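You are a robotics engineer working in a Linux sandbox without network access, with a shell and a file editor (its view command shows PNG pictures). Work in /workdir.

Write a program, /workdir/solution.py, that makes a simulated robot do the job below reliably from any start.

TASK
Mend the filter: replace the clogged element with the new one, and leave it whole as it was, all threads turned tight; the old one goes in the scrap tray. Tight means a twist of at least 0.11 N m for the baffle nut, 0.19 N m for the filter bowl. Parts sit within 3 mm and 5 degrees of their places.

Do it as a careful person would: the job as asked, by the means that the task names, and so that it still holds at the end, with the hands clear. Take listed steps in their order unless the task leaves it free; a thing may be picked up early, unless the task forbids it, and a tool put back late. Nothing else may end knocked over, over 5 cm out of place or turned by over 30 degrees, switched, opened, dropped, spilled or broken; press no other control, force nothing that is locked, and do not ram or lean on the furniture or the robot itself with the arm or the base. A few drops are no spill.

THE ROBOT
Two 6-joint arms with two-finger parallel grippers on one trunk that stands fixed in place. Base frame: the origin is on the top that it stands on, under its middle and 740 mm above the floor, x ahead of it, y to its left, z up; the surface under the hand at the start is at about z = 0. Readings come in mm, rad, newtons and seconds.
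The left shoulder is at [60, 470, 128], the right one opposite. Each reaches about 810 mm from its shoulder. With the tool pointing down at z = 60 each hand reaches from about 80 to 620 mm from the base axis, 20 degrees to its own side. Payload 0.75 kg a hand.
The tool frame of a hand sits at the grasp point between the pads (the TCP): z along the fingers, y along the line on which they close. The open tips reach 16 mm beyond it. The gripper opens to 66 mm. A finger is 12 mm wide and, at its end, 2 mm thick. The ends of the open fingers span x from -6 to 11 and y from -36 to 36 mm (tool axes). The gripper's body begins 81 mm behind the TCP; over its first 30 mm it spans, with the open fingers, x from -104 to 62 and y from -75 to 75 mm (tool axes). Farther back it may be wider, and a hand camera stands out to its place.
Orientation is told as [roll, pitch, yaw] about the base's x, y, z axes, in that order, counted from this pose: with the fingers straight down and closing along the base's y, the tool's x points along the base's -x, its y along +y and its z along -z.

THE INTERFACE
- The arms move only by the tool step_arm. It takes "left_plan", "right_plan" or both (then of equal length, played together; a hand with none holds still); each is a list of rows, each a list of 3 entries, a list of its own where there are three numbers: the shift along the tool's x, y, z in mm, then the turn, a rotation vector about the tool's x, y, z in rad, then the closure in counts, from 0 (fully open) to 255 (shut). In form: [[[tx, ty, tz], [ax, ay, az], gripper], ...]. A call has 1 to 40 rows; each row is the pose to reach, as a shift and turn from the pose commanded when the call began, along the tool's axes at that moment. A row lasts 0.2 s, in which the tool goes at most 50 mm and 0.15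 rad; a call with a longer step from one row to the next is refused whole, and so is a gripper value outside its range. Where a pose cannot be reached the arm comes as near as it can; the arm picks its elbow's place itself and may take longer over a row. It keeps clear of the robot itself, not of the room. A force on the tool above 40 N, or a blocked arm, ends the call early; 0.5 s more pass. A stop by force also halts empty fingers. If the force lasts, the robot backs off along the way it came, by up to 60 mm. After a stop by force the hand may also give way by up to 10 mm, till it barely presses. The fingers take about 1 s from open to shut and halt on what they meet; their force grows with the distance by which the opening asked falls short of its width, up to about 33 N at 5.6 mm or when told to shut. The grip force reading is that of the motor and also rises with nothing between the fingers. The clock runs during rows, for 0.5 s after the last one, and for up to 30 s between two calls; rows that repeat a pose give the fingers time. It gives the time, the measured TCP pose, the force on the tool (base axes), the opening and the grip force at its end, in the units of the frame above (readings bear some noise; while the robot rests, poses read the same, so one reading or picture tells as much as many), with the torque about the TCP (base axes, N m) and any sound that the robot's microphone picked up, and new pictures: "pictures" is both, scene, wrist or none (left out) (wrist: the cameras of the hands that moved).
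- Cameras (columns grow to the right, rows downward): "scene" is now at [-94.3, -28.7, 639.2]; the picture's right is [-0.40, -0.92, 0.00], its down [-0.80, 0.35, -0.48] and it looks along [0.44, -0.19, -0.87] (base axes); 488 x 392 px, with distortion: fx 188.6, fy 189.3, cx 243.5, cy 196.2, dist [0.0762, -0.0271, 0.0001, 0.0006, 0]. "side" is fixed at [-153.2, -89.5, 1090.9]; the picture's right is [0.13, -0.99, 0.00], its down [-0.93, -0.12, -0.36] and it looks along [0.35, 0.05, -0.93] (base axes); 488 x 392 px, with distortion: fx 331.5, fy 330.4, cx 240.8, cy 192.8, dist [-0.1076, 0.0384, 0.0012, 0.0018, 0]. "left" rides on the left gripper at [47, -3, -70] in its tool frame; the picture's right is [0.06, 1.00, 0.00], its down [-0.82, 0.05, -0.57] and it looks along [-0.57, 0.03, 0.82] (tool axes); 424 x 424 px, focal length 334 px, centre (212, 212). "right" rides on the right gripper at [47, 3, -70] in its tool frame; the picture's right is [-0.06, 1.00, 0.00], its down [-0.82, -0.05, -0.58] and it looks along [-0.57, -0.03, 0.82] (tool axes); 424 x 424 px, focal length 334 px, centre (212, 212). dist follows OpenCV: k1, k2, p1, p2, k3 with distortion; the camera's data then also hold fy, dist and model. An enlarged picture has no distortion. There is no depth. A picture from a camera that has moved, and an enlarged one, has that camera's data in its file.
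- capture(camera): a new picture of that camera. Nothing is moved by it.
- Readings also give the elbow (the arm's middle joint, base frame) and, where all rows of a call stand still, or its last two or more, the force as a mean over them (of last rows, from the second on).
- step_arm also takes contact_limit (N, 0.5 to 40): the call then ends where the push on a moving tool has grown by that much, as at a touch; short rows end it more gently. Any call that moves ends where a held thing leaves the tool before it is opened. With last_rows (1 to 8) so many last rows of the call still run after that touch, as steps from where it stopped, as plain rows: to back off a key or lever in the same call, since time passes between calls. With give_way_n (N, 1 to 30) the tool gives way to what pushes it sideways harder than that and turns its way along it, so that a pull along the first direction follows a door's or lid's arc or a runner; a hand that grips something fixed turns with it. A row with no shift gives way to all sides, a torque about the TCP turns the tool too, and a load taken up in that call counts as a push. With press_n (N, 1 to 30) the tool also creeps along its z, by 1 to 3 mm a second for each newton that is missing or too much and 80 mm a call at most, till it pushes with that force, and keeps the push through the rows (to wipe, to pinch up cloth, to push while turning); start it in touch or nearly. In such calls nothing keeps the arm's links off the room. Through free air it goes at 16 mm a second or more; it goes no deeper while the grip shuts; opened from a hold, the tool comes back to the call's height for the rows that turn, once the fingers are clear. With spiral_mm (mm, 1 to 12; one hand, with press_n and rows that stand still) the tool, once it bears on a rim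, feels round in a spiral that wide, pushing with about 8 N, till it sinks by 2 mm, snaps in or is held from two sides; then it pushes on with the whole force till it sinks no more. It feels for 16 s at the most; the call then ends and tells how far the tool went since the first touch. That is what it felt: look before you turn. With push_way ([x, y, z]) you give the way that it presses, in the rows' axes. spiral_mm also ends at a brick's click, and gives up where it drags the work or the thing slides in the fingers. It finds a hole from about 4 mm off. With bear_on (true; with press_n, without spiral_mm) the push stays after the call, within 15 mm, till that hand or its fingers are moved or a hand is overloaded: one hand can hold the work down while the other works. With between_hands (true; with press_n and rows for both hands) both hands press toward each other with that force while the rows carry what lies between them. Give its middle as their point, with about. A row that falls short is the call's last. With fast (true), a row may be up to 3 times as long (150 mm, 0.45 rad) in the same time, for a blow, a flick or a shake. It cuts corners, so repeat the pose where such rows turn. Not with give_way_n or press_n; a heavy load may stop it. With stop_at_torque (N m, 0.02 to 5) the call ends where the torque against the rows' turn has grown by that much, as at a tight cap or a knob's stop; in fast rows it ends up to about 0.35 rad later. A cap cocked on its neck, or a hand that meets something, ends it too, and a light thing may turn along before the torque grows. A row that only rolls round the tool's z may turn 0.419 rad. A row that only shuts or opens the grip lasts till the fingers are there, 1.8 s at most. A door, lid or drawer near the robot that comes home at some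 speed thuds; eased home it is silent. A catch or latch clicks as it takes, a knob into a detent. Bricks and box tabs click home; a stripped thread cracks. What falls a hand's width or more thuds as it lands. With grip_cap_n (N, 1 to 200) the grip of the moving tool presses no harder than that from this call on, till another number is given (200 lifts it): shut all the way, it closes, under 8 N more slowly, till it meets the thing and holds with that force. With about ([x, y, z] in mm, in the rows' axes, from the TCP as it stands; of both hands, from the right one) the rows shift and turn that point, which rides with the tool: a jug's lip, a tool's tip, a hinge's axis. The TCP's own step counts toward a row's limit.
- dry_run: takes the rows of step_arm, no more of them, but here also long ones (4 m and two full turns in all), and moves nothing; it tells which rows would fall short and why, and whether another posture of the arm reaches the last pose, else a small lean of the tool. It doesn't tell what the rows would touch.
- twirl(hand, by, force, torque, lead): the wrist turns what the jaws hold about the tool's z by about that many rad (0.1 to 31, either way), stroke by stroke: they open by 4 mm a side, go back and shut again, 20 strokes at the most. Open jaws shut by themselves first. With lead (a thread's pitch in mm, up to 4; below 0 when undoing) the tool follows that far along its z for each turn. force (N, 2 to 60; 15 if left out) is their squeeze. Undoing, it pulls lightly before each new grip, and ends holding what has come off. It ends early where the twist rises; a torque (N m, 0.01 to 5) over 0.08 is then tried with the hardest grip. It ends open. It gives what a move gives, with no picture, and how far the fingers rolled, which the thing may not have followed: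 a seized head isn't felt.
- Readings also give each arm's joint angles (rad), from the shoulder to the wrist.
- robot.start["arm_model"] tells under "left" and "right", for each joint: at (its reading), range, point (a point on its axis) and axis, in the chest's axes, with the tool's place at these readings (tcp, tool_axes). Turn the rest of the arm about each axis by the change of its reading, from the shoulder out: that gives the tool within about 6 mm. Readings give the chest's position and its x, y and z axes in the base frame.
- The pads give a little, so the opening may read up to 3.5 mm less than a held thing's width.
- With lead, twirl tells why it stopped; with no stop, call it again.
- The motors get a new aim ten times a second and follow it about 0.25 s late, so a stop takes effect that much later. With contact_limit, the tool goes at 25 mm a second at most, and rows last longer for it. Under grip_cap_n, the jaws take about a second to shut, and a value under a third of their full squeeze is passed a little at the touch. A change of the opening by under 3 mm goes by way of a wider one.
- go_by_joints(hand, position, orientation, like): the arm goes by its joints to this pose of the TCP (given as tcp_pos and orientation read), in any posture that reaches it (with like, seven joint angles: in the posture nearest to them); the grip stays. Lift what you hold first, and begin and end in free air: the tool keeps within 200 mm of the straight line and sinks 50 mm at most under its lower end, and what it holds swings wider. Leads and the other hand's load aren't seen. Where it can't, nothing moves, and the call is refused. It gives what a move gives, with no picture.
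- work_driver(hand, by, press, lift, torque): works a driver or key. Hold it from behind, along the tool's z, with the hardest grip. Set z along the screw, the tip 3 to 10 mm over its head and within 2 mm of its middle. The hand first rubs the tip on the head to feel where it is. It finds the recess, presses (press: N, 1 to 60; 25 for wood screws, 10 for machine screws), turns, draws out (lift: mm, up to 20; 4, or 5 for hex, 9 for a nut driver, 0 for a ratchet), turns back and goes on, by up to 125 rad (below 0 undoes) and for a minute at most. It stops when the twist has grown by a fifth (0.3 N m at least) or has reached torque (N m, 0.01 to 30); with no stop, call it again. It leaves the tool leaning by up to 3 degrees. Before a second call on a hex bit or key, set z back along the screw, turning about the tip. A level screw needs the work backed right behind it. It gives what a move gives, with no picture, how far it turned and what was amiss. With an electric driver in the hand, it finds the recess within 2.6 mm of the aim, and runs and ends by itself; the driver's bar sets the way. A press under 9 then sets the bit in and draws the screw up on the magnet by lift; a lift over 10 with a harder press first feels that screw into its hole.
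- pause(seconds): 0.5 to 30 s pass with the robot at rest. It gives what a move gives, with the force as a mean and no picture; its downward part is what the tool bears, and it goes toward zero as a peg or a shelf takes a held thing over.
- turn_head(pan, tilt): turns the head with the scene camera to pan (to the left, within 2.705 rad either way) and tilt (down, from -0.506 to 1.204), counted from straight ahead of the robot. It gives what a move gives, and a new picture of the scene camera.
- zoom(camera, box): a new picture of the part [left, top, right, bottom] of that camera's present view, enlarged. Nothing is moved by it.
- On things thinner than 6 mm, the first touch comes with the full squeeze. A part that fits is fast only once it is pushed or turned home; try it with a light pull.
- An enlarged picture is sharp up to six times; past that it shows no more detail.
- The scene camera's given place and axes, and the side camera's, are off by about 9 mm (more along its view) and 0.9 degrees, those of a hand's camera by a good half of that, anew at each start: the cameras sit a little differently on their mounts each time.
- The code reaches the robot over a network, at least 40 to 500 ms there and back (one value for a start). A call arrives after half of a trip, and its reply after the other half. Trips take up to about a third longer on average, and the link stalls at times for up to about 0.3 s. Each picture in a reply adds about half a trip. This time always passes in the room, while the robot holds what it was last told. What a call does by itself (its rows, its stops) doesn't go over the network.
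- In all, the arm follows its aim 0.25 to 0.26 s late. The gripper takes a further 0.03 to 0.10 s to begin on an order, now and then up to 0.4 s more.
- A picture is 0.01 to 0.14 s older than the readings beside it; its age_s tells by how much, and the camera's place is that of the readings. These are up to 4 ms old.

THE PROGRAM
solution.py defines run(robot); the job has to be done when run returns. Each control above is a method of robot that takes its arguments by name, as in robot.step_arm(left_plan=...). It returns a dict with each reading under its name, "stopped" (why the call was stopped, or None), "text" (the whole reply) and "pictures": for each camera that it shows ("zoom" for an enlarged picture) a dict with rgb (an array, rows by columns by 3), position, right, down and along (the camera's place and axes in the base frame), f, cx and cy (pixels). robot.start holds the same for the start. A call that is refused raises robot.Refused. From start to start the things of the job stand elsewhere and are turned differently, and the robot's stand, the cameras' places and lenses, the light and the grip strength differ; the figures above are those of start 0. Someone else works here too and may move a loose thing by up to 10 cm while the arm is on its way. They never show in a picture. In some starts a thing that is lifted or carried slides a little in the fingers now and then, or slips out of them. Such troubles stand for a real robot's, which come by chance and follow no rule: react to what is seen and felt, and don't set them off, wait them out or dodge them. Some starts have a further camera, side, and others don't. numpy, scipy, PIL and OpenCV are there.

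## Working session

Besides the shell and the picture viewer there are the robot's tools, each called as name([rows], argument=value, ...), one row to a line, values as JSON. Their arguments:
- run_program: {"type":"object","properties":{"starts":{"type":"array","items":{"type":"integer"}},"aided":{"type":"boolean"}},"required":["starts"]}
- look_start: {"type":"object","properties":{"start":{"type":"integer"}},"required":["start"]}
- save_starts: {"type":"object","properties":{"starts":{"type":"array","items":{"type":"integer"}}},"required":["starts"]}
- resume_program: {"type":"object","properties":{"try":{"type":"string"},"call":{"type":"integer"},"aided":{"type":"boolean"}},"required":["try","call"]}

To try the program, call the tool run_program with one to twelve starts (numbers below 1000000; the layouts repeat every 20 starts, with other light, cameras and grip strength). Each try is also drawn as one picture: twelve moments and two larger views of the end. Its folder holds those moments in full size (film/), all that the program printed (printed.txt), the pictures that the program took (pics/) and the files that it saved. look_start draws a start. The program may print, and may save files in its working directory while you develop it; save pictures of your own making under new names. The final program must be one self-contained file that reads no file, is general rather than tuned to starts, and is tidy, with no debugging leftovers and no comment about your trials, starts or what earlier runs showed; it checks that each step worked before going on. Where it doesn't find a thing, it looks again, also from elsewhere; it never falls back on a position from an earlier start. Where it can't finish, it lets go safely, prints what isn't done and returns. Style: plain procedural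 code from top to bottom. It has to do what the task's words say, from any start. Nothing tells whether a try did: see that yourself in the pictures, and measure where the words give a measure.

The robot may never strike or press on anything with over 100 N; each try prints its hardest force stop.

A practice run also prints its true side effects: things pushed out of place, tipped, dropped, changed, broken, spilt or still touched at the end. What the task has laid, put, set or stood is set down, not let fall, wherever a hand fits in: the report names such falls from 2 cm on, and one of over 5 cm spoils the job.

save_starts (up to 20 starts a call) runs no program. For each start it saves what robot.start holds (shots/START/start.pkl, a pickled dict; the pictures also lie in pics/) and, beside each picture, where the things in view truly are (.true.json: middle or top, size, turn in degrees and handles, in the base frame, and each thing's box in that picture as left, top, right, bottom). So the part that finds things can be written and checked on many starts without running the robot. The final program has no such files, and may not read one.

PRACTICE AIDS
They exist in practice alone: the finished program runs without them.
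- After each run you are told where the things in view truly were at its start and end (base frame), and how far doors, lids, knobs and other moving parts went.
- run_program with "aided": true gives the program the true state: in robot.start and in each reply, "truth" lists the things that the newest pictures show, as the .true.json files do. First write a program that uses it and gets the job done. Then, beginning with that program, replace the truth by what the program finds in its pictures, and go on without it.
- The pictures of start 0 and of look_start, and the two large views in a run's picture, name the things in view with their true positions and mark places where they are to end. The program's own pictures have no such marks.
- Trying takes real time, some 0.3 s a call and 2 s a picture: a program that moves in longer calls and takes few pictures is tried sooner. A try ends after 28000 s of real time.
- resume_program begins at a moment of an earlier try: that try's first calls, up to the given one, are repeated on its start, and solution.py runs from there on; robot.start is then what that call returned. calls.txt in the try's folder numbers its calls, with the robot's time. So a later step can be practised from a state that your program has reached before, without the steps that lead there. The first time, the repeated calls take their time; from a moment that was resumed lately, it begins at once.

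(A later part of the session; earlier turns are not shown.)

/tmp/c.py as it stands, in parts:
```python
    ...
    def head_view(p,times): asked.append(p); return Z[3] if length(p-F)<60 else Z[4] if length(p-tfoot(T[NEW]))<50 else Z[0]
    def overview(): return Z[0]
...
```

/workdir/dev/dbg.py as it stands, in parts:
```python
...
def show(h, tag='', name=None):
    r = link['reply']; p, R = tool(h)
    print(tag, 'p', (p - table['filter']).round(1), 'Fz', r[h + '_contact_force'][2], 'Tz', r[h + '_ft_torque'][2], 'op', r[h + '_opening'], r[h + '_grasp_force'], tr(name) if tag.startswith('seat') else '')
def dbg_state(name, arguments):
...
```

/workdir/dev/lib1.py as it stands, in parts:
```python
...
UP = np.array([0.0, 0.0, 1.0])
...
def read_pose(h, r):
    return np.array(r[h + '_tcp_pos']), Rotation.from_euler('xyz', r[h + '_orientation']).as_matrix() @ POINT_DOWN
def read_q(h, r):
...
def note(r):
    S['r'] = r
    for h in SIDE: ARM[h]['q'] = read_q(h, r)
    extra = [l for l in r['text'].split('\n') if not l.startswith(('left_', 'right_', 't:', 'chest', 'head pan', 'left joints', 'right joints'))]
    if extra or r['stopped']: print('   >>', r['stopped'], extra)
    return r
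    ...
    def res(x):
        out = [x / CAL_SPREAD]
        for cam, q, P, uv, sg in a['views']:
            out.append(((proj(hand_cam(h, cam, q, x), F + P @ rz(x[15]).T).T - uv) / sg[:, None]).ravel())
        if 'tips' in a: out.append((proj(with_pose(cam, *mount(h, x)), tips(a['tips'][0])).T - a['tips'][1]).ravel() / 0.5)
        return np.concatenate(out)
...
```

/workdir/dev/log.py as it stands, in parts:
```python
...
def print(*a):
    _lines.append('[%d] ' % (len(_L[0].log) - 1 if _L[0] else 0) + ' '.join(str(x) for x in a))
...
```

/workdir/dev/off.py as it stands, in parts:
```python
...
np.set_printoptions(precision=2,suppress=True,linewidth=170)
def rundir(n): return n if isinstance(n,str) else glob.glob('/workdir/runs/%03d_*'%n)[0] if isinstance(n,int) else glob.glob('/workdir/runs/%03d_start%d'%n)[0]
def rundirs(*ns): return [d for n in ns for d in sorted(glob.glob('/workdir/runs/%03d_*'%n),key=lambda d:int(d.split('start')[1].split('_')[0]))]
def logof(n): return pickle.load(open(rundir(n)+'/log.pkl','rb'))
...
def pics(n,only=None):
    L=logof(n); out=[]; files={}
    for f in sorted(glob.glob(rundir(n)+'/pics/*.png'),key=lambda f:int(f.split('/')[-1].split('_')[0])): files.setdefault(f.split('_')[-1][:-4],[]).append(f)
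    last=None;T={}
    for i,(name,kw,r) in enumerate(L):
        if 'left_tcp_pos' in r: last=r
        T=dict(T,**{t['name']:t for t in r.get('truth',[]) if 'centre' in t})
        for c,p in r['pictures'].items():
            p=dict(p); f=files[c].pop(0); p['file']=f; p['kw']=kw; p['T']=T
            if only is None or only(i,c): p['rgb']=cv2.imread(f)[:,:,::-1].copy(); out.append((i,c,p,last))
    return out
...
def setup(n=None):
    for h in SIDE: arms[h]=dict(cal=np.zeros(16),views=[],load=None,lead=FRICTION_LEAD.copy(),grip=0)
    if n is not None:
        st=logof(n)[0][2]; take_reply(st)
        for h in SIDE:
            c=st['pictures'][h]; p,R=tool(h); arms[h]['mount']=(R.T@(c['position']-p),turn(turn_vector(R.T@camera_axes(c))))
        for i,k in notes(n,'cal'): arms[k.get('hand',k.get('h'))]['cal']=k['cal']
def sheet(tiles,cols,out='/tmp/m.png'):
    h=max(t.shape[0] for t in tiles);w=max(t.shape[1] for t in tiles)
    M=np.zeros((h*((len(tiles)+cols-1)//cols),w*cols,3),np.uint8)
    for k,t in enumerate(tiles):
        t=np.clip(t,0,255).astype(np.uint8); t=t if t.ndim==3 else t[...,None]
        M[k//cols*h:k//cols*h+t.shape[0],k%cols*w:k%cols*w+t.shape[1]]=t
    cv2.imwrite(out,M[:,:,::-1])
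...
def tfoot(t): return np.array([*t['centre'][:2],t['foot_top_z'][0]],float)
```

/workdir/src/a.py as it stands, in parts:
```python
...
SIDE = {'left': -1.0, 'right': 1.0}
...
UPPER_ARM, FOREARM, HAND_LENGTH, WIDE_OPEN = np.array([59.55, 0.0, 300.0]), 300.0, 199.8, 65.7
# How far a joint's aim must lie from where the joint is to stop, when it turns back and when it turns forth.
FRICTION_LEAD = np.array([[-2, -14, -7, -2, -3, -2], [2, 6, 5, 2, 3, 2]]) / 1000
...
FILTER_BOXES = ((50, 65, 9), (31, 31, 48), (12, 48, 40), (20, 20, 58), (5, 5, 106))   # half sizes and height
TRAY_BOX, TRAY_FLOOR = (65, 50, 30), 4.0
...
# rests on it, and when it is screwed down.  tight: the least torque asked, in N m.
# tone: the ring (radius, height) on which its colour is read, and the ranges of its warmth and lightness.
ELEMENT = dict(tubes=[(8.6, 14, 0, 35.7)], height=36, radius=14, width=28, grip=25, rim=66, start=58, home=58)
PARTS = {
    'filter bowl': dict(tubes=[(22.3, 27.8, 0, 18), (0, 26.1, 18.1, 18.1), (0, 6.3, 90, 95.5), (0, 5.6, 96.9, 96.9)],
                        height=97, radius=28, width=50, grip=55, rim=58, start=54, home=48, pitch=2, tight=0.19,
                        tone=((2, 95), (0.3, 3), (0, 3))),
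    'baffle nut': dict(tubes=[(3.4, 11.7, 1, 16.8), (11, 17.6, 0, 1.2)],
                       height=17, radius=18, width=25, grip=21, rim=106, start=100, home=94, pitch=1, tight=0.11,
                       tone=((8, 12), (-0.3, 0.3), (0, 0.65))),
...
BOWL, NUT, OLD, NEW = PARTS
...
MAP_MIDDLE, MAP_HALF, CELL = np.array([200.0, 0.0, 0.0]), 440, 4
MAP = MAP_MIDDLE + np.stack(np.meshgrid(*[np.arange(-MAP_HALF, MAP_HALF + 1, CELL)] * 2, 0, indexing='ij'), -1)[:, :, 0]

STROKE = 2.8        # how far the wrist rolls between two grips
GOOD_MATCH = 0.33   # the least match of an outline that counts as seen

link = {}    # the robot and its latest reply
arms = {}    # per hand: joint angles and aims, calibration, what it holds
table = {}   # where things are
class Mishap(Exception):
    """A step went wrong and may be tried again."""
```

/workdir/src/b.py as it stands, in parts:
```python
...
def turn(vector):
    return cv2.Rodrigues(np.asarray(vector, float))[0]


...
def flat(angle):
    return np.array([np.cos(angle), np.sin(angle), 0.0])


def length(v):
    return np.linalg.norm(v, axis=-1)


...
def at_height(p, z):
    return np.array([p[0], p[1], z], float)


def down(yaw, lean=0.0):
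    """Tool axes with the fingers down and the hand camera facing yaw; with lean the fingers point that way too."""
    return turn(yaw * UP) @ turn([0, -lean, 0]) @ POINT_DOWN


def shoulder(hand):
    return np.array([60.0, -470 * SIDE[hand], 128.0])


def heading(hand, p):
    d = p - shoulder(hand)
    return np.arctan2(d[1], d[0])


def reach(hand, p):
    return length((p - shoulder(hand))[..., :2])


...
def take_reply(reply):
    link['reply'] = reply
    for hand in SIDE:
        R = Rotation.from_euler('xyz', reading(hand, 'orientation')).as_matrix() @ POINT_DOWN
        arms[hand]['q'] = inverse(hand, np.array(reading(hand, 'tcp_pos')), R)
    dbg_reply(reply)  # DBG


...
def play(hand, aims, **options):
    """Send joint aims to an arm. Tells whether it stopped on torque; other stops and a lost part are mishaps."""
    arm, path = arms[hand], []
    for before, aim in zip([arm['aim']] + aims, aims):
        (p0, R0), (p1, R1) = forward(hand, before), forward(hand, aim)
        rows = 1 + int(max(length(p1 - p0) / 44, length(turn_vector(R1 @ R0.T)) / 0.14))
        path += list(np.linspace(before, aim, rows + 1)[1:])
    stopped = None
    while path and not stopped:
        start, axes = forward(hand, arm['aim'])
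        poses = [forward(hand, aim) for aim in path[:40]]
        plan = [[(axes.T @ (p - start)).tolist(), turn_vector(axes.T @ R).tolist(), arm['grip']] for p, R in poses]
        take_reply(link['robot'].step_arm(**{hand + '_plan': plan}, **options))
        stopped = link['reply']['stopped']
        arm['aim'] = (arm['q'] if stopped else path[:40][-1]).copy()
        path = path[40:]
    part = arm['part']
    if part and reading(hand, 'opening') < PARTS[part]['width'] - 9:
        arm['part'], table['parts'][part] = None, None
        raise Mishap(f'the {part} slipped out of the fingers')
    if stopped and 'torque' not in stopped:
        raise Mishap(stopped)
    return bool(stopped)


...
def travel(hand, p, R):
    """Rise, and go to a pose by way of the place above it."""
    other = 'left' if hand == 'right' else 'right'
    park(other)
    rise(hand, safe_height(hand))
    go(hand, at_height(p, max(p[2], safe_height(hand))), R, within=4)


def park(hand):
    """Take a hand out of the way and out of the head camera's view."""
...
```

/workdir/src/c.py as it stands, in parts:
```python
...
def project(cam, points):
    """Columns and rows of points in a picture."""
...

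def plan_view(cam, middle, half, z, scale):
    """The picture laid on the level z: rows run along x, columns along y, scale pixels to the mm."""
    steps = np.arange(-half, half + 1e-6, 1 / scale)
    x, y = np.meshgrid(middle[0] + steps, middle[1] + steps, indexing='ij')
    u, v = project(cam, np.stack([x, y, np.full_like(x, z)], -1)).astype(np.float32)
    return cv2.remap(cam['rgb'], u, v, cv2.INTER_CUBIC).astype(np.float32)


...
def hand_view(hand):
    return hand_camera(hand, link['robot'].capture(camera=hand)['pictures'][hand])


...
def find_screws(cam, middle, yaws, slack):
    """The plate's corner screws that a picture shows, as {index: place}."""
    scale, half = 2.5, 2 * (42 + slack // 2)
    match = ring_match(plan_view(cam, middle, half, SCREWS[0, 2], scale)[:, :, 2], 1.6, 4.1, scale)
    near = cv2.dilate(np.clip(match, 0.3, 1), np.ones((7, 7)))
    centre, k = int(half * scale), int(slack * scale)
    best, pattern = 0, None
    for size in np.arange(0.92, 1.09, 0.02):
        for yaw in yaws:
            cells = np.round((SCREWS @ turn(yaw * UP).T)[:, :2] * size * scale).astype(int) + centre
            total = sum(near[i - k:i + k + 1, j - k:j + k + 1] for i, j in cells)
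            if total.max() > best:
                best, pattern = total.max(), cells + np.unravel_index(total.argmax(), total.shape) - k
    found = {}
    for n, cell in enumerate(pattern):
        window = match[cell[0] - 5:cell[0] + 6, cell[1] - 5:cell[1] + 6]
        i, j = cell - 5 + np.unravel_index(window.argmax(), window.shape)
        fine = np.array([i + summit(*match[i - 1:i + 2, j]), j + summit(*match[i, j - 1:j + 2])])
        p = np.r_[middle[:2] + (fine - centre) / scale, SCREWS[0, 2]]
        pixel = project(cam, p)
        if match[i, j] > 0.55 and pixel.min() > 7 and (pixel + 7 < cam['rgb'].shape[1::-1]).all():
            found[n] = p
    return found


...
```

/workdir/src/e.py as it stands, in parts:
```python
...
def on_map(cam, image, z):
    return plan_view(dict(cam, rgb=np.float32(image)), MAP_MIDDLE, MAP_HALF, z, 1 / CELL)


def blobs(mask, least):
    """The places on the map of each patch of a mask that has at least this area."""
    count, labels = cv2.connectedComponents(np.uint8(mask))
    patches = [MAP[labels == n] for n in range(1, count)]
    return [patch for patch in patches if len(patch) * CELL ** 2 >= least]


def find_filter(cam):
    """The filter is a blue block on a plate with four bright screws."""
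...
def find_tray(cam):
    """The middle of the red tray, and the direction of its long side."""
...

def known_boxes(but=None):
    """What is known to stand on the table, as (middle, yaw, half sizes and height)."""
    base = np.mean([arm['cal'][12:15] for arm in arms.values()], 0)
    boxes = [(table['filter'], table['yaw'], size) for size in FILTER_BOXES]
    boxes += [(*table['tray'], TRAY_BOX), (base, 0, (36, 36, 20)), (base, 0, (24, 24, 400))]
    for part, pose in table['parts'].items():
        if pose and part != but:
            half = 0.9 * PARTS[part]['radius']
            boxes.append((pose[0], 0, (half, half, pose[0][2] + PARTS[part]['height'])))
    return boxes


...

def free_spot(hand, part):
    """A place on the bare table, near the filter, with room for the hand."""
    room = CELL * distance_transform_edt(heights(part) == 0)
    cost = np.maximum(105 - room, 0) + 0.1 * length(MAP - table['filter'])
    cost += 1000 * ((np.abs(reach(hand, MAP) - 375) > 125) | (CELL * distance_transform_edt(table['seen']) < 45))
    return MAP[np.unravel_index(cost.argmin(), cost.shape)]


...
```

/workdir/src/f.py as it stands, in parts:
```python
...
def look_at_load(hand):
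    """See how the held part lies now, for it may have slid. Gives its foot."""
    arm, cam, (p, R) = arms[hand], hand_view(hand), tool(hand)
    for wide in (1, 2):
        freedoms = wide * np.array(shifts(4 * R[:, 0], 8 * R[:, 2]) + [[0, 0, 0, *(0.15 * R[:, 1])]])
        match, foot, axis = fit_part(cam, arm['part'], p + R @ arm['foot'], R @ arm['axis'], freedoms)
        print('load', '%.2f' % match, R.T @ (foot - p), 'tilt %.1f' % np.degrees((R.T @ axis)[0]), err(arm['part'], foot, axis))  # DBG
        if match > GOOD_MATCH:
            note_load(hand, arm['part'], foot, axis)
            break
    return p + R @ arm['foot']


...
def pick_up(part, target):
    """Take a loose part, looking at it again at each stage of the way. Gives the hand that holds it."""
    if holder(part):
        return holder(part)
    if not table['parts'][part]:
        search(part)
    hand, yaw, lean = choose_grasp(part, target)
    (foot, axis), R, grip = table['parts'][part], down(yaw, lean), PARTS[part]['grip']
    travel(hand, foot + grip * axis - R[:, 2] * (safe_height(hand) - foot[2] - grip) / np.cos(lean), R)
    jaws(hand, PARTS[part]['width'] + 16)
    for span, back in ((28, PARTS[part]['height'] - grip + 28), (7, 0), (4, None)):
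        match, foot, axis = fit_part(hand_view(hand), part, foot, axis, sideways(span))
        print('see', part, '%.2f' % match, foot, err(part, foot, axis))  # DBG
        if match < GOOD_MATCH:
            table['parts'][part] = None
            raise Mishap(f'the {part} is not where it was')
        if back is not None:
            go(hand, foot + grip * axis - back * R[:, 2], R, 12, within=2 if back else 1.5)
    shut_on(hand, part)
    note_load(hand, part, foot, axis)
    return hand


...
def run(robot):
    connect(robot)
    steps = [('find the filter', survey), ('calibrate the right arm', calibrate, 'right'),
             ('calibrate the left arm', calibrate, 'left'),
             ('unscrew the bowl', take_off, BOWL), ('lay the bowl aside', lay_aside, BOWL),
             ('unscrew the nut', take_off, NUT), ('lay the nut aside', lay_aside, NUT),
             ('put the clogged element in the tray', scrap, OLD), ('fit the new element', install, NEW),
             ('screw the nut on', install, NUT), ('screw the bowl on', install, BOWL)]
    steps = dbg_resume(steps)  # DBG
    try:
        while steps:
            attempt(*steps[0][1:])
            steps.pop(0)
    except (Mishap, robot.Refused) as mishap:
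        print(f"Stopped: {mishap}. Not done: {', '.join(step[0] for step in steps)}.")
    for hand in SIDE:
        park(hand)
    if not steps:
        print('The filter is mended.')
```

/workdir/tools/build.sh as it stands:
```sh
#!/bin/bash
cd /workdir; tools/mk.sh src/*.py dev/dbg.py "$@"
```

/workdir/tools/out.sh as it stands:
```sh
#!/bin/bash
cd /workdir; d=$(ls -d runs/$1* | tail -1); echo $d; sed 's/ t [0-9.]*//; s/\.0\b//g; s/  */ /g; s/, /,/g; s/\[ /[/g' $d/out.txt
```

View /tmp/m.png

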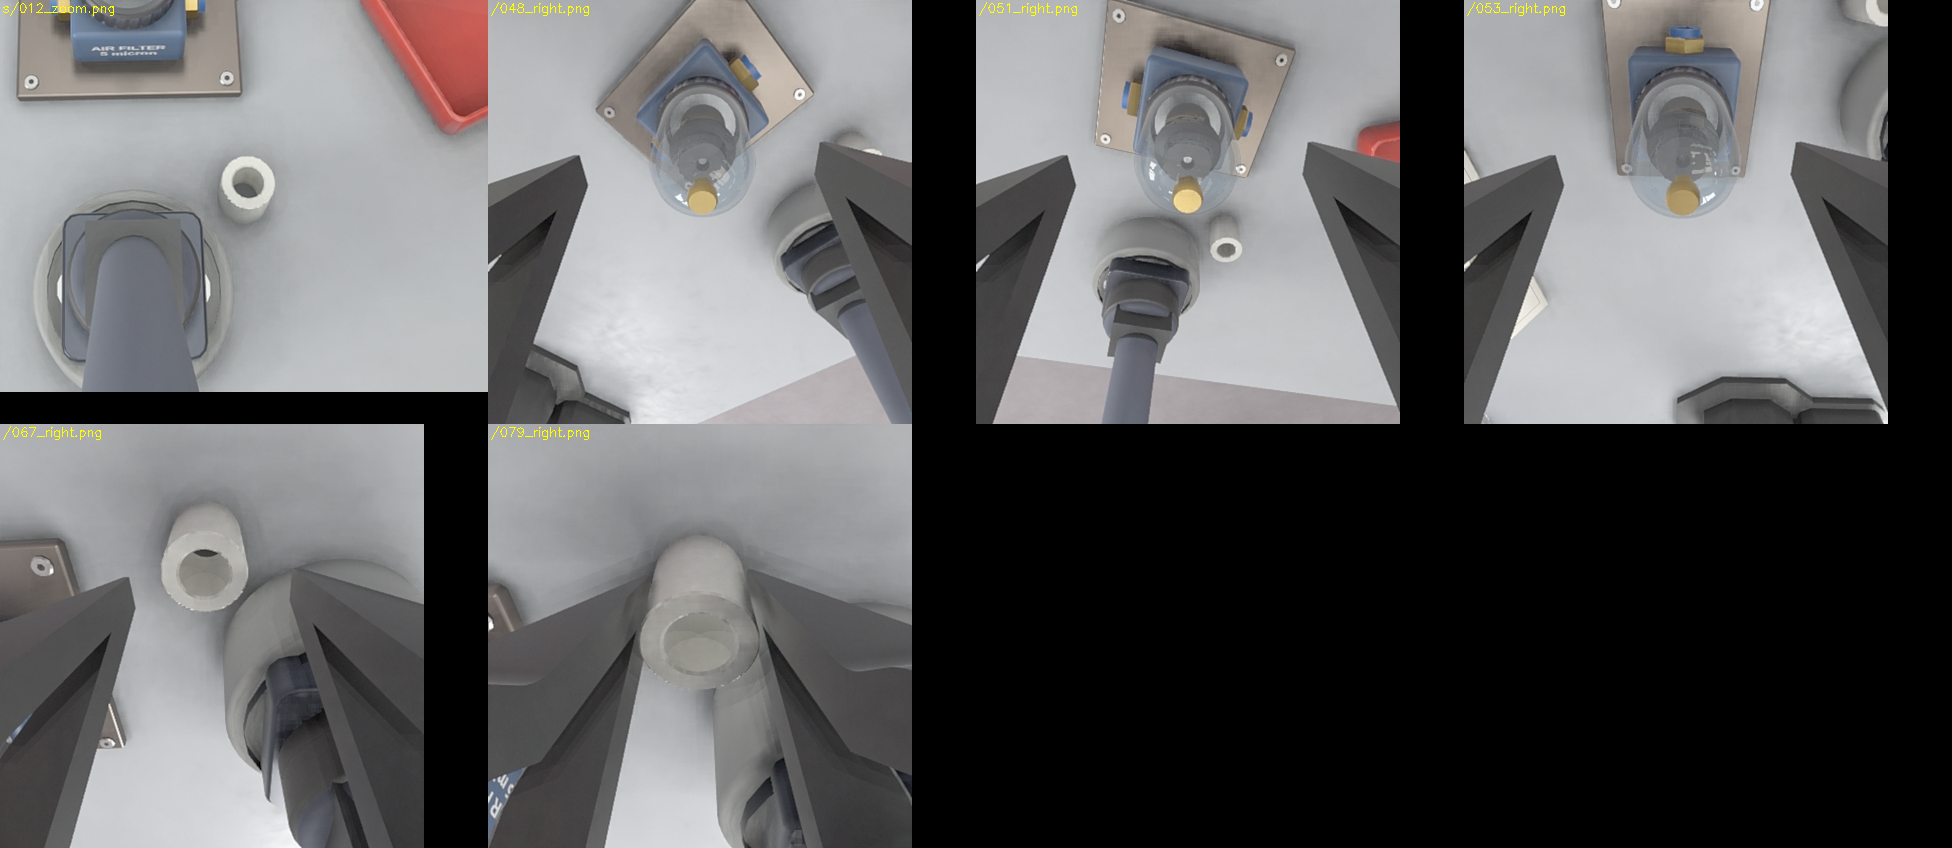

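```bash
cd /workdir && cat > /tmp/d.py <<'E'
exec(open('/workdir/dev/off.py').read())
from multiprocessing import Pool
def job(d):
    setup(); take_reply(logof(d)[0][2]); Z=[p for i,c,p,r in pics(d,lambda i,c:c=='zoom')]; T=Z[0]['T']; F=tfoot(T[BOWL])*[1,1,0]
    t0=time.time(); res=[]
    for cam in Z[1:3]:
        for p in MAP[::14,::14].reshape(-1,3):
            u=project(cam,p)
            if u.min()>0 and (u<cam['rgb'].shape[1::-1]).all() and -60<p[0]<F[0]+130:
                m,f,a=fit_part(cam,NEW,p,UP,sideways(30)); res.append((round(float(m),2),int(length(f-tfoot(T[NEW]))),bool(has_tone(cam,NEW,f,a))))
    res.sort(reverse=True)
    return d[-7:],len(res),'%.1fs'%(time.time()-t0),[r for r in res if r[1]<35][:1],[r for r in res if r[1]>=35][:2],[r for r in res if r[1]>=35 and r[2]][:2]
with Pool(4) as P:
    for r in P.map(job,rundirs(12,13)): print(*r)
E
nproc; OMP_NUM_THREADS=1 python /tmp/d.py
```

```text
2
_start0 93 4.8s [(0.74, 5, True)] [(0.33, 137, False), (0.33, 137, False)] [(0.27, 184, True), (0.26, 184, True)]
_start1 105 4.7s [(0.79, 3, True)] [(0.34, 130, False), (0.33, 130, False)] [(0.18, 316, True), (0.18, 197, True)]
_start2 138 6.7s [(0.7, 11, True)] [(0.37, 237, True), (0.37, 237, True)] [(0.37, 237, True), (0.37, 237, True)]
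_start3 97 4.9s [(0.71, 14, True)] [(0.37, 106, False), (0.36, 106, False)] [(0.29, 132, True), (0.28, 132, True)]
_start4 91 4.8s [(0.74, 8, True)] [(0.33, 210, False), (0.33, 210, False)] [(0.31, 200, True), (0.3, 200, True)]
_start5 106 4.8s [(0.75, 10, True)] [(0.37, 200, False), (0.37, 200, False)] [(0.35, 307, True), (0.34, 307, True)]
_start6 95 4.4s [(0.73, 20, True)] [(0.35, 126, False), (0.34, 120, False)] [(0.3, 82, True), (0.25, 200, True)]
_start7 106 4.6s [(0.69, 32, True)] [(0.34, 219, False), (0.32, 246, False)] [(0.28, 213, True), (0.27, 304, True)]
_start8 101 4.7s [(0.7, 10, True)] [(0.36, 186, False), (0.36, 186, False)] [(0.26, 274, True), (0.25, 187, True)]
_start9 115 5.2s [(0.37, 20, False)] [(0.34, 174, False), (0.32, 70, False)] [(0.17, 286, True), (0.14, 291, True)]
start10 113 4.9s [(0.77, 4, True)] [(0.34, 164, False), (0.33, 178, False)] [(0.24, 252, True), (0.24, 252, True)]
start11 85 3.8s [(0.75, 19, True)] [(0.34, 136, False), (0.34, 136, False)] [(0.3, 123, True), (0.3, 122, True)]
start12 113 4.8s [(0.73, 7, True)] [(0.38, 142, False), (0.38, 142, False)] [(0.23, 266, True), (0.23, 265, True)]
start13 84 3.8s [(0.73, 15, True)] [(0.32, 87, False), (0.32, 87, False)] [(0.29, 113, True), (0.26, 65, True)]
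start14 108 4.6s [(0.71, 13, True)] [(0.34, 178, False), (0.34, 178, False)] [(0.31, 201, True), (0.3, 201, True)]
start15 157 5.0s [(0.7, 5, True)] [(0.38, 98, False), (0.37, 98, False)] [(0.3, 120, True), (0.3, 120, True)]
start16 122 3.7s [(0.71, 16, True)] [(0.39, 157, False), (0.35, 142, False)] [(0.33, 186, True), (0.2, 350, True)]
start17 113 2.2s [(0.73, 4, True)] [(0.35, 83, False), (0.35, 82, False)] [(0.19, 365, True), (0.19, 227, True)]
start18 125 3.7s [(0.66, 15, True)] [(0.4, 112, False), (0.4, 112, False)] [(0.32, 132, True), (0.25, 154, True)]
start19 89 1.7s [(0.72, 8, True)] [(0.34, 133, False), (0.33, 132, False)] [(0.23, 308, True), (0.23, 232, True)]
```

```bash
cd /workdir && python - <<'E'
s=open('src/e.py').read()
a=s.index('def known_boxes'); b=s.index('def free_spot')
new='''def box(middle, yaw, size):
    corners = np.array([[a, b, c] for a in (-1, 1) for b in (-1, 1) for c in (0, 1)]) * size
    return at_height(middle, 0) + corners @ turn(yaw * UP).T


def column(bottom, top, radius):
    return np.array([end + radius * flat(a) for end in (bottom, top) for a in np.arange(0, 6.2, 0.52)])


def known_bodies(but=None):
    """The corners of all that is known to stand on the table."""
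    base = np.mean([arm['cal'][12:15] for arm in arms.values()], 0)
    bodies = [box(table['filter'], table['yaw'], size) for size in FILTER_BOXES] + [box(*table['tray'], TRAY_BOX)]
    bodies += [column(base + bottom, base + top, radius) for bottom, top, radius in TRUNK]
    for part, pose in table['parts'].items():
        if pose and part != but:
            bodies.append(column(pose[0], pose[0] + PARTS[part]['height'] * pose[1], PARTS[part]['radius']))
    return bodies


def paint(image, points, value):
    cv2.fillConvexPoly(image, cv2.convexHull(np.int32(np.round(points))), value)


def map_cells(points):
    return (points - MAP[0, 0])[:, 1::-1] / CELL


def map_table():
    """Look over the table for the tray and for all else that is not bare top."""
    cam = overview()
    table['tray'] = find_tray(cam)
    known, clutter = np.zeros(cam['rgb'].shape[:2], np.uint8), np.zeros(MAP.shape[:2], np.uint8)
    for body in known_bodies():
        paint(known, project(cam, body).T, 1)
    marks = (edge_maps(cam).max(0) > 0.45) & (cv2.dilate(known, np.ones((11, 11))) == 0)
    marks = on_map(cam, cv2.morphologyEx(np.uint8(marks), cv2.MORPH_CLOSE, np.ones((7, 7))), 0) > 0.3
    table['seen'] = (on_map(cam, np.ones(known.shape), 0) > 0.9) & (np.abs(MAP[..., 0] - 230) < 290)
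    for patch in blobs(marks & table['seen'], 250):
        paint(clutter, map_cells(patch), 1)
    table['clutter'] = 3 * CELL * distance_transform_edt(clutter)
    link['robot'].note('map', clutter=table['clutter'], tray=table['tray'])  # DBG


def survey():
    for hand in SIDE:
        park(hand)
    table['head'] = link['robot'].turn_head(pan=0.0, tilt=1.1)['pictures']['scene']
    table['filter'], table['yaw'] = find_filter(overview())
    link['robot'].note('filter', F=table['filter'], yaw=table['yaw'])  # DBG
    table['parts'] = {part: (at_height(table['filter'], PARTS[part]['home']), UP) for part in (BOWL, NUT, OLD)}
    table['parts'][NEW] = None


def floor_at(p):
    """The place under p on the plate, in the tray or on the table."""
    for middle, yaw, size, z in ((table['filter'], table['yaw'], FILTER_BOXES[0], 8), (*table['tray'], TRAY_BOX, TRAY_FLOOR)):
        if (np.abs((p - middle) @ turn(yaw * UP))[:2] < size[:2]).all():
            return at_height(p, z)
    return at_height(p, 0)


def scan(cam, part, middle, radius):
    """All matches of a part that a picture shows round a place, as (match, foot, axis)."""
    finds = []
    for p in MAP[::14, ::14][(table['clutter'] < 100)[::14, ::14]]:
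        if length(p - middle) < radius and in_view(cam, p):
            match, foot, axis = fit_part(cam, part, floor_at(p), UP, sideways(30))
            if match > PARTS[part]['match'] + 0.08 and has_tone(cam, part, foot, axis):
                finds.append((match, foot, axis))
    print('scan', part, middle, [('%.2f' % m, f) for m, f, a in finds])  # DBG
    return finds


def search(part):
    """Find a part with the head camera, else with the hand cameras round the filter."""
    table['parts'][part] = None
    map_table()
    tiles = [np.array([x, y, 0.0]) for x in (90, 330) for y in (-220, 0, 220)]
    finds = [find for p in tiles for find in scan(head_view(p, 3.5), part, p, 170)]
    for hand in SIDE:
        for yaw in (0.9, 0, -0.9):
            if not finds:
                ahead, out = heading(hand, table['filter']), min(reach(hand, table['filter']) - 60, 460)
                travel(hand, at_height(shoulder(hand), 240) + out * flat(ahead), down(ahead + yaw))
                finds = scan(hand_view(hand), part, table['filter'], 220)
    if not finds:
        raise Mishap(f'the {part} is not in view')
    table['parts'][part] = max(finds, key=lambda find: find[0])[1:]


def heights(but):
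    """How high things stand at each place of the map."""
    top = table['clutter'].copy()
    if table['parts'][but]:
        top[(length(MAP - at_height(table['parts'][but][0], 0)) < 45) & (top < 70)] = 0
    for body in sorted(known_bodies(but), key=lambda corners: corners[:, 2].max()):
        paint(top, map_cells(body), body[:, 2].max())
    return top


'''
open('src/e.py','w').write(s[:a]+new+s[b:])
s=open('src/a.py').read()
s=s.replace("# How far a joint's aim","TRUNK = (((0, 0, 0), (0, 0, 55), 56), ((0, 0, 0), (0, 0, 135), 42), ((0, 0, 135), (-110, 0, 450), 28))   # ends and radius\n# How far a joint's aim")
s=s.replace("rim=66, start=58, home=58)","rim=66, start=58, home=58, match=0.37)").replace("tight=0.19,","tight=0.19, match=0.28,").replace("tight=0.11,","tight=0.11, match=0.37,")
s=s.replace("STROKE = 2.8        #","STROKE = 2.8   #").replace("GOOD_MATCH = 0.33   # the least match of an outline that counts as seen\n","")
s=s.replace("# tone: the ring","# match: the least match of its outline that counts as seen.\n# tone: the ring")
open('src/a.py','w').write(s)
s=open('src/c.py').read()
s=s.replace('''def plan_view(''','''def in_view(cam, p):
    pixel = project(cam, p)
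    return pixel.min() > 7 and (pixel + 7 < cam['rgb'].shape[1::-1]).all()


def plan_view(''')
s=s.replace('''        pixel = project(cam, p)
        if match[i, j] > 0.55 and pixel.min() > 7 and (pixel + 7 < cam['rgb'].shape[1::-1]).all():''','''        if match[i, j] > 0.55 and in_view(cam, p):''')
open('src/c.py','w').write(s)
s=open('src/f.py').read()
s=s.replace("if match > GOOD_MATCH:","if match > PARTS[arm['part']]['match']:").replace("match < GOOD_MATCH","match < PARTS[part]['match']")
s=s.replace("('calibrate the left arm', calibrate, 'left'),","('calibrate the left arm', calibrate, 'left'), ('find the tray', map_table),")
open('src/f.py','w').write(s)
E
grep -n GOOD_MATCH src/*; tools/build.sh; python -c "import solution"
```

```text
(no output)
```

run_program(starts=[4,8], aided=true)

```text
start 4: the program ran to its end; ended at 546 s after 248 calls; force stops 0; side effects: none; picture: runs/014_start4/film.png
truly, at the start (base frame, mm): new element middle [243.0, 206.0, 18.0], turned 44.0 degrees; baffle nut middle [164.0, 0.0, 102.0], turned -90.0 degrees; filter bowl middle [164.0, 0.0, 97.0], turned -90.0 degrees; clogged element middle [164.0, 0.0, 76.0], turned -90.0 degrees; scrap tray top [189.0, -168.0, 4.0], turned -62.0 degrees; leaflet middle [435.0, -88.0, 133.0], turned -103.0 degrees; scrap tray middle [189.0, -168.0, 15.0], turned -62.0 degrees
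truly, at the end (base frame, mm): new element middle [243.0, 206.0, 18.0], turned 44.0 degrees; baffle nut middle [164.0, 0.0, 108.0], turned -95.0 degrees; filter bowl middle [112.0, 174.0, 49.0], turned -63.0 degrees; clogged element middle [164.0, 0.0, 76.0], turned -90.0 degrees; scrap tray top [189.0, -168.0, 4.0], turned -62.0 degrees; leaflet holder middle [479.0, 540.0, 107.0], turned -90.0 degrees; scrap tray middle [189.0, -168.0, 15.0], turned -62.0 degrees
e nut, lay the nut aside, put the clogged element in the tray, fit the new element, screw the nut on, screw the bowl on.

start 8: the program ran to its end; ended at 589 s after 253 calls; force stops 0; side effects: none; picture: runs/014_start8/film.png
truly, at the start (base frame, mm): new element middle [269.0, 251.0, 18.0], turned 131.0 degrees; baffle nut middle [214.0, 50.0, 102.0], turned -90.0 degrees; filter bowl middle [214.0, 50.0, 97.0], turned -90.0 degrees; clogged element middle [214.0, 50.0, 76.0], turned -90.0 degrees; scrap tray top [227.0, -111.0, 4.0], turned -94.0 degrees; leaflet middle [453.0, 89.0, 133.0], turned -104.0 degrees; scrap tray middle [227.0, -111.0, 15.0], turned -94.0 degrees
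truly, at the end (base frame, mm): new element middle [269.0, 251.0, 18.0], turned 131.0 degrees; baffle nut middle [160.0, 222.0, 9.0], turned -24.0 degrees; filter bowl middle [65.0, 149.0, 49.0], turned -81.0 degrees; clogged element middle [182.0, -378.0, 14.0], turned 80.0 degrees; scrap tray top [227.0, -111.0, 4.0], turned -94.0 degrees; leaflet holder middle [529.0, 590.0, 107.0], turned -90.0 degrees; leaflet middle [453.0, 89.0, 133.0], turned -104.0 degrees
of the fingers. Not done: put the clogged element in the tray, fit the new element, screw the nut on, screw the bowl on.
```

```bash
cd /workdir && tools/out.sh 014_start8 | cut -c1-190; tools/out.sh 014_start4 | tail -32 | cut -c1-190
```

```text
runs/014_start8
[1] == survey () 1.1
[8] plate 4 0.9756255023360995 -0.003407358279715126 (209.65148014099543+63.07482517166778j) 0.4563909486109309
[8] == calibrate ('right',) 11.2
[22] cal right [2,4,4,3,3,5,2] 0.62 70 0 [-1.4 -4.4 -5.5 63.7 -65.1 17.4 3.1 -3.9 -6. 2.1 -0.3 -4.1 -7.4 8.1 0.4 27.9]
[22] == calibrate ('left',) 40.3
[38] cal left [3,3,5,3,5,3,3] 0.59 74 0 [-5. -2.5 -0.5 20.2 -28.4 8. -2.4 -6.1 3.2 -5.9 -4.1 -2.7 -10.5 11.8 -0.9 10.2]
[38] == map_table () 72.7
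[41] == take_off ('filter bowl',) 78.2
[48] undo p [0.2 -0.5 103.7] Fz -1.7 Tz -0.1 op 48.9 32.5 
[49] pull 0.4 -21.5
[54] undo p [-0.2 -0.3 105.5] Fz 1.3 Tz -0.05 op 48.8 32.5 
[55] pull 0.5 -22
[60] undo p [-0.1 -0.1 105.2] Fz -3.4 Tz -0.05 op 49.9 32.7 
[61] pull 0.1 -19.8
[67] undo p [0.3 -0.6 107.2] Fz 0.6 Tz -0.05 op 49.3 32.4 
[68] pull 0.4 -19.4
[73] undo p [-0.2 -0.6 106.9] Fz -1.9 Tz -0.05 op 49 32.9 
[74] pull 0.3 -20.8
[79] undo p [0.2 -0.2 107.8] Fz -2 Tz -0.09 op 49.9 33.4 
[80] pull 0 -17
[85] undo p [0.4 -0.4 109.4] Fz 0.4 Tz 0 op 49.2 32.8 
[86] free after 7 p [0.1 -0.8 114.8] Fz -3.5 Tz 0.01 op 49.2 32.1 
[86] == lay_aside ('filter bowl',) 202.4
[90] load 0.56 [0.91 0. 54.18] tilt -0.2 err [0.3 -0.2 -0. ] tilt 0
[96] down p [-148.7 97.4 54.3] Fz 11.5 Tz -0.02 op 49.2 32.7 
[99] == take_off ('baffle nut',) 223.7
[107] undo p [0.2 -0.6 114.1] Fz -6.9 Tz -0.04 op 23.9 33 
[108] pull 0.9 -20.2
[113] undo p [0.1 -0.6 115.9] Fz -0.4 Tz -0.03 op 23.3 33.2 
[114] pull 0.7 -22.2
[119] undo p [1.1 -1.6 115.7] Fz -2.5 Tz -0.05 op 23.9 32.5 
[120] pull 0.5 -20.5
[125] undo p [-0.1 -0.2 117.3] Fz 0.3 Tz -0.02 op 23.5 32.9 
[126] pull 0.2 -22
[131] undo p [0.1 -0.7 117.1] Fz -9.3 Tz -0.02 op 23.3 33.4 
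[132] pull 0.5 -22.9
[137] undo p [-0.1 -0.1 118.8] Fz 2.7 Tz -0.05 op 23.7 33.4 
[138] pull 0.1 -19
[143] undo p [0.2 -0.4 118.4] Fz -0.4 Tz -0.07 op 23.9 33.5 
[144] pull 0.2 -17.7
[149] undo p [0. -0.1 118.5] Fz -1 Tz -0.02 op 23.1 33 
[150] pull 0.5 -20.4
[155] undo p [-0.1 -0.2 120. ] Fz 0.4 Tz 0.04 op 23.7 32.7 
[156] pull 0.4 -18.1
[161] undo p [0.1 -0.4 119.7] Fz -0.6 Tz -0.06 op 24 32.8 
[162] pull 0.1 -23.5
[167] undo p [0.1 -0.5 120. ] Fz -0.8 Tz -0.03 op 23 33.2 
[168] pull 0.3 -17.8
[173] undo p [-0.3 0.2 120.9] Fz 0.6 Tz -0.05 op 23.9 33 
[174] pull 0.3 -21.8
[179] undo p [0.2 -0.7 120.6] Fz -5.9 Tz -0.01 op 23.8 33.4 
[180] pull 0.1 -21.5
[185] undo p [0.3 -0.3 121. ] Fz 0 Tz 0 op 23.3 33 
[186] free after 14 p [0.2 -0.6 126.6] Fz -2.5 Tz 0 op 23.3 33.6 
[186] == lay_aside ('baffle nut',) 457.6
[190] load 0.60 [0.46 -0. 23.52] tilt -2.8 err [-0.1 -0.2 0. ] tilt 1
[197] down p [-53.9 171.5 22.9] Fz 13.7 Tz 0.01 op 23.3 33 
[200] == scrap ('clogged element',) 479.5
[200] grasp clogged element [(np.float64(2.47),'right',np.float64(1.8),-0.2),(np.float64(2.51),'right',np.float64(-0),0)]
[205] see clogged element 0.78 [210.45 63.23 58. ] err [0.8 0.2 0. ] tilt 0
[211] see clogged element 0.69 [210.52 62.76 58. ] err [0.9 -0.3 0. ] tilt 0
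[213] see clogged element 0.65 [210.61 62.85 58. ] err [1. -0.2 0. ] tilt 0
[218] tray 0.016129032258064516 0.532258064516129 ([227,-111],-94,0,0) [220.19 -95.08 4. ]
[222] Trying again: the scrap tray is not where it was.
[222] == scrap ('clogged element',) 522.4
[225] tray 0 0.5483870967741935 ([227,-111],-94,0,0) [220.19 -94.89 4. ]
[229] Trying again: the scrap tray is not where it was.
[229] == scrap ('clogged element',) 537.4
[232] tray 0.03225806451612903 0.5806451612903226 ([227,-111],-94,0,0) [220.28 -94.81 4. ]
[236] Trying again: the scrap tray is not where it was.
[236] == scrap ('clogged element',) 552.4
[239] tray 0.016129032258064516 0.5967741935483871 ([227,-111],-94,0,0) [220.33 -95.09 4. ]
[243] Trying again: the scrap tray is not where it was.
[243] == scrap ('clogged element',) 567.5
[246] tray 0.016129032258064516 0.5806451612903226 ([227,-111],-94,0,0) [220.21 -94.81 4. ]
[250] Trying again: the scrap tray is not where it was.
[250] == scrap ('clogged element',) 582.5
[251] >> ['heard: thud','stopped in row 8 (right hand): the held thing left the tool; the commanded pose is now the measured one']
[251] Stopped: the clogged element slipped out of the fingers. Not done: put the clogged element in the tray,fit the new element,screw the nut on,screw the bowl on.
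[139] undo p [-0.6 0.8 117.4] Fz 0.9 Tz -0.02 op 23.4 31.9 
[140] pull 0.4 -22.4
[145] undo p [-0. -0. 117.2] Fz -0.4 Tz -0.03 op 23.8 31.8 
[146] pull 0.1 -15.9
[151] undo p [-0.4 0.8 118.2] Fz 1.7 Tz -0.02 op 23.5 32 
[152] pull 0.2 -18.8
[157] undo p [-0. 0.1 118.5] Fz -1.1 Tz 0.02 op 23.5 31.6 
[158] pull 0.5 -18.1
[163] undo p [-0.2 -0.2 118.5] Fz -1.1 Tz -0.02 op 24 31.6 
[164] pull 0.2 -18.5
[171] undo p [-0.1 -0.3 118.8] Fz -4.3 Tz 0.02 op 23.8 32 
[172] pull 0.3 -21.2
[177] undo p [-0.2 -0. 119.3] Fz -1.1 Tz 0.01 op 23.3 31.8 
[178] pull 0.1 -18.2
[183] undo p [-0.4 0.4 120.9] Fz 0.5 Tz -0.02 op 23.9 32.1 
[184] pull -0 -16.4
[191] undo p [-0.4 0.7 121.1] Fz 0.3 Tz -0.04 op 23.9 32.4 
[192] pull -0 -18.8
[198] undo p [-0.3 0.5 121.6] Fz -1.9 Tz -0.03 op 23.5 32 
[199] pull 4.5 -3
[204] >> ['stopped in row 14 (left hand): the held thing left the tool; the commanded pose is now the measured one']
[204] Trying again: stopped in row 14 (left hand): the held thing left the tool; the commanded pose is now the measured one.
[204] == take_off ('baffle nut',) 448.3
[213] Trying again: the fingers missed the baffle nut.
[213] == take_off ('baffle nut',) 465.5
[221] Trying again: the fingers missed the baffle nut.
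[221] == take_off ('baffle nut',) 483.2
[229] Trying again: the fingers missed the baffle nut.
[229] == take_off ('baffle nut',) 501
[237] Trying again: the fingers missed the baffle nut.
[237] == take_off ('baffle nut',) 518.7
[245] Stopped: the fingers missed the baffle nut. Not done: unscrew the nut,lay the nut aside,put the clogged element in the tray,fit the new element,screw the nut on,screw the bowl on.
```

```bash
cd /workdir && cat > tools/calls.py <<'E'
import sys
exec(open('/workdir/dev/off.py').read())
d=sorted(glob.glob('/workdir/runs/'+sys.argv[1]+'*'))[0]; L=logof(d); a,b=int(sys.argv[2]),int(sys.argv[3]); names=sys.argv[4:]
h='left'
for i in range(a,min(b+1,len(L))):
    n,k,r=L[i]
    if n=='step_arm': h='left' if 'left_plan' in k else 'right'
    T=[(t['name'][:3],t['centre'],t['yaw'],t['tilt']) for t in r.get('truth',[]) if 'centre' in t and any(x in t['name'] for x in names)]
    if n=='step_arm' and 't' in r: s=(i,h[0],len(k[h+'_plan']),'g',k[h+'_plan'][-1][2],r[h+'_tcp_pos'],'yaw',r[h+'_orientation'][2],'F',r[h+'_contact_force'],'Tz',r[h+'_ft_torque'][2],'op',r[h+'_opening'],r[h+'_grasp_force'],(r['stopped'] or '')[:60],T or '')
    else: s=(i,n,k if n!='step_arm' else r['text'][:100],T or '')
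    print(' '.join(map(str,s)).replace(', ',',').replace('.0,',','))
E
python tools/calls.py 014_start4 196 214 nut; python tools/calls.py 014_start8 250 252 clog; python - <<'E'
exec(open('/workdir/dev/off.py').read())
P=[p for i,c,p,r in pics((14,8),lambda i,c:i in(218,225,213))]
sheet([p['rgb'] for p in P]+[cv2.imread('/workdir/runs/014_start4/film.png')[600:,740:1170,::-1]],4)
E
```

```text
196 l 2 g 100 [167.1,4.1,120.3] yaw 2.292 F [0.9,-4.8,0.8] Tz 0.01 op 39.6 0.0  [('baf',[164,0,108.0],-177,0)]
197 l 1 g 255 [167.2,4.2,120.2] yaw 2.29 F [0.9,-3.9,-0.1] Tz 0.0 op 23.5 31.8  [('baf',[164,0,108.0],-178,0)]
198 l 24 g 255 [167.1,4.6,121.5] yaw -1.189 F [-0.4,3.8,-1.9] Tz -0.03 op 23.5 32.0  [('baf',[164,0,110.0],-17,0)]
199 l 2 g 255 [167,4.8,126.0] yaw -1.189 F [0,-0.4,-3.0] Tz 0.01 op 23.5 32.2  [('baf',[164,0,114.0],-17,0)]
200 l 2 g 255 [167,4.1,122.2] yaw -1.189 F [0.6,0.1,0.5] Tz -0.01 op 23.5 31.9  [('baf',[164,0,110.0],-17,0)]
201 l 1 g 100 [167,4.2,121.7] yaw -1.189 F [-0.5,1.1,2.1] Tz 0.03 op 40.2 0.0  [('baf',[164,0,108.0],-18,0)]
202 l 24 g 100 [167.5,4,121.6] yaw 2.299 F [0.4,-0.4,-1.0] Tz 0.0 op 40.2 0.0  [('baf',[164,0,108.0],-18,0)]
203 l 1 g 255 [167.5,3.9,121.7] yaw 2.293 F [1.2,0.3,-0.1] Tz -0.04 op 23.7 32.2  [('baf',[164,0,108.0],-19,0)]
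204 l 24 g 255 [185.3,10.4,121.4] yaw -2.557 F [-0.9,1.6,-0.1] Tz 0.04 op 0.1 23.2 stopped in row 14 (left hand): the held thing left the tool; [('baf',[164,0,108.0],-92,0)]
205 l 7 g 255 [184.7,11.9,175.9] yaw -2.561 F [0.7,1,-3.0] Tz -0.02 op 0.1 23.6  [('baf',[164,0,108.0],-92,0)]
206 l 11 g 255 [167.2,5.8,177.1] yaw -1.389 F [-1.4,5.8,-3.5] Tz -0.04 op 0.1 23.3  [('baf',[164,0,108.0],-92,0)]
207 l 1 g 100 [166.1,4.3,177.3] yaw -1.391 F [-1.7,5.5,-2.2] Tz -0.03 op 40.0 0.0  [('baf',[164,0,108.0],-92,0)]
208 l 4 g 100 [166,4.2,156.4] yaw -1.391 F [0.6,-3.7,1.5] Tz 0.01 op 40.0 0.1  [('baf',[164,0,108.0],-92,0)]
209 l 1 g 100 [166,4.3,156.3] yaw -1.391 F [1.2,-3.8,1.9] Tz 0.0 op 40.0 0.1  [('baf',[164,0,108.0],-92,0)]
210 l 22 g 100 [167,4.6,113.3] yaw 2.295 F [0.3,-3,1.2] Tz 0.02 op 40.0 0.0  [('baf',[164,0,108.0],-92,0)]
211 l 2 g 100 [167,4.1,114.6] yaw 2.295 F [-2.1,6,-2.6] Tz -0.02 op 40.0 0.1  [('baf',[164,0,108.0],-92,0)]
212 l 1 g 255 [167.2,4.2,114.7] yaw 2.295 F [-1.5,5.9,-0.1] Tz -0.01 op 33.6 31.7  [('baf',[164,0,108.0],-93,0)]
213 l 1 g 96 [167.2,4.1,114.7] yaw 2.295 F [-1.1,4.5,-1.1] Tz -0.03 op 40.8 0.1  [('baf',[164,0,108.0],-93,0)]
214 l 8 g 96 [167.2,4.5,178.8] yaw 2.297 F [-0.6,0.8,-3.0] Tz -0.01 op 40.8 0.1  [('baf',[164,0,108.0],-93,0)]
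250 zoom {'camera': 'scene','box': [100,90,387,321]} [('clo',[256,-447,308.0],111,11)]
251 r 14 g 255 [250.2,-311.2,241.2] yaw 0.616 F [1.4,1.5,1.1] Tz -0.02 op 0.2 22.5 stopped in row 8 (right hand): the held thing left the tool; [('clo',[182,-378,14.0],80,90)]
252 r 4 g 255 [249.1,-311.7,313.6] yaw 0.784 F [1.5,0,-1.7] Tz 0.0 op 0.2 22.8  [('clo',[182,-378,14.0],80,90)]
```

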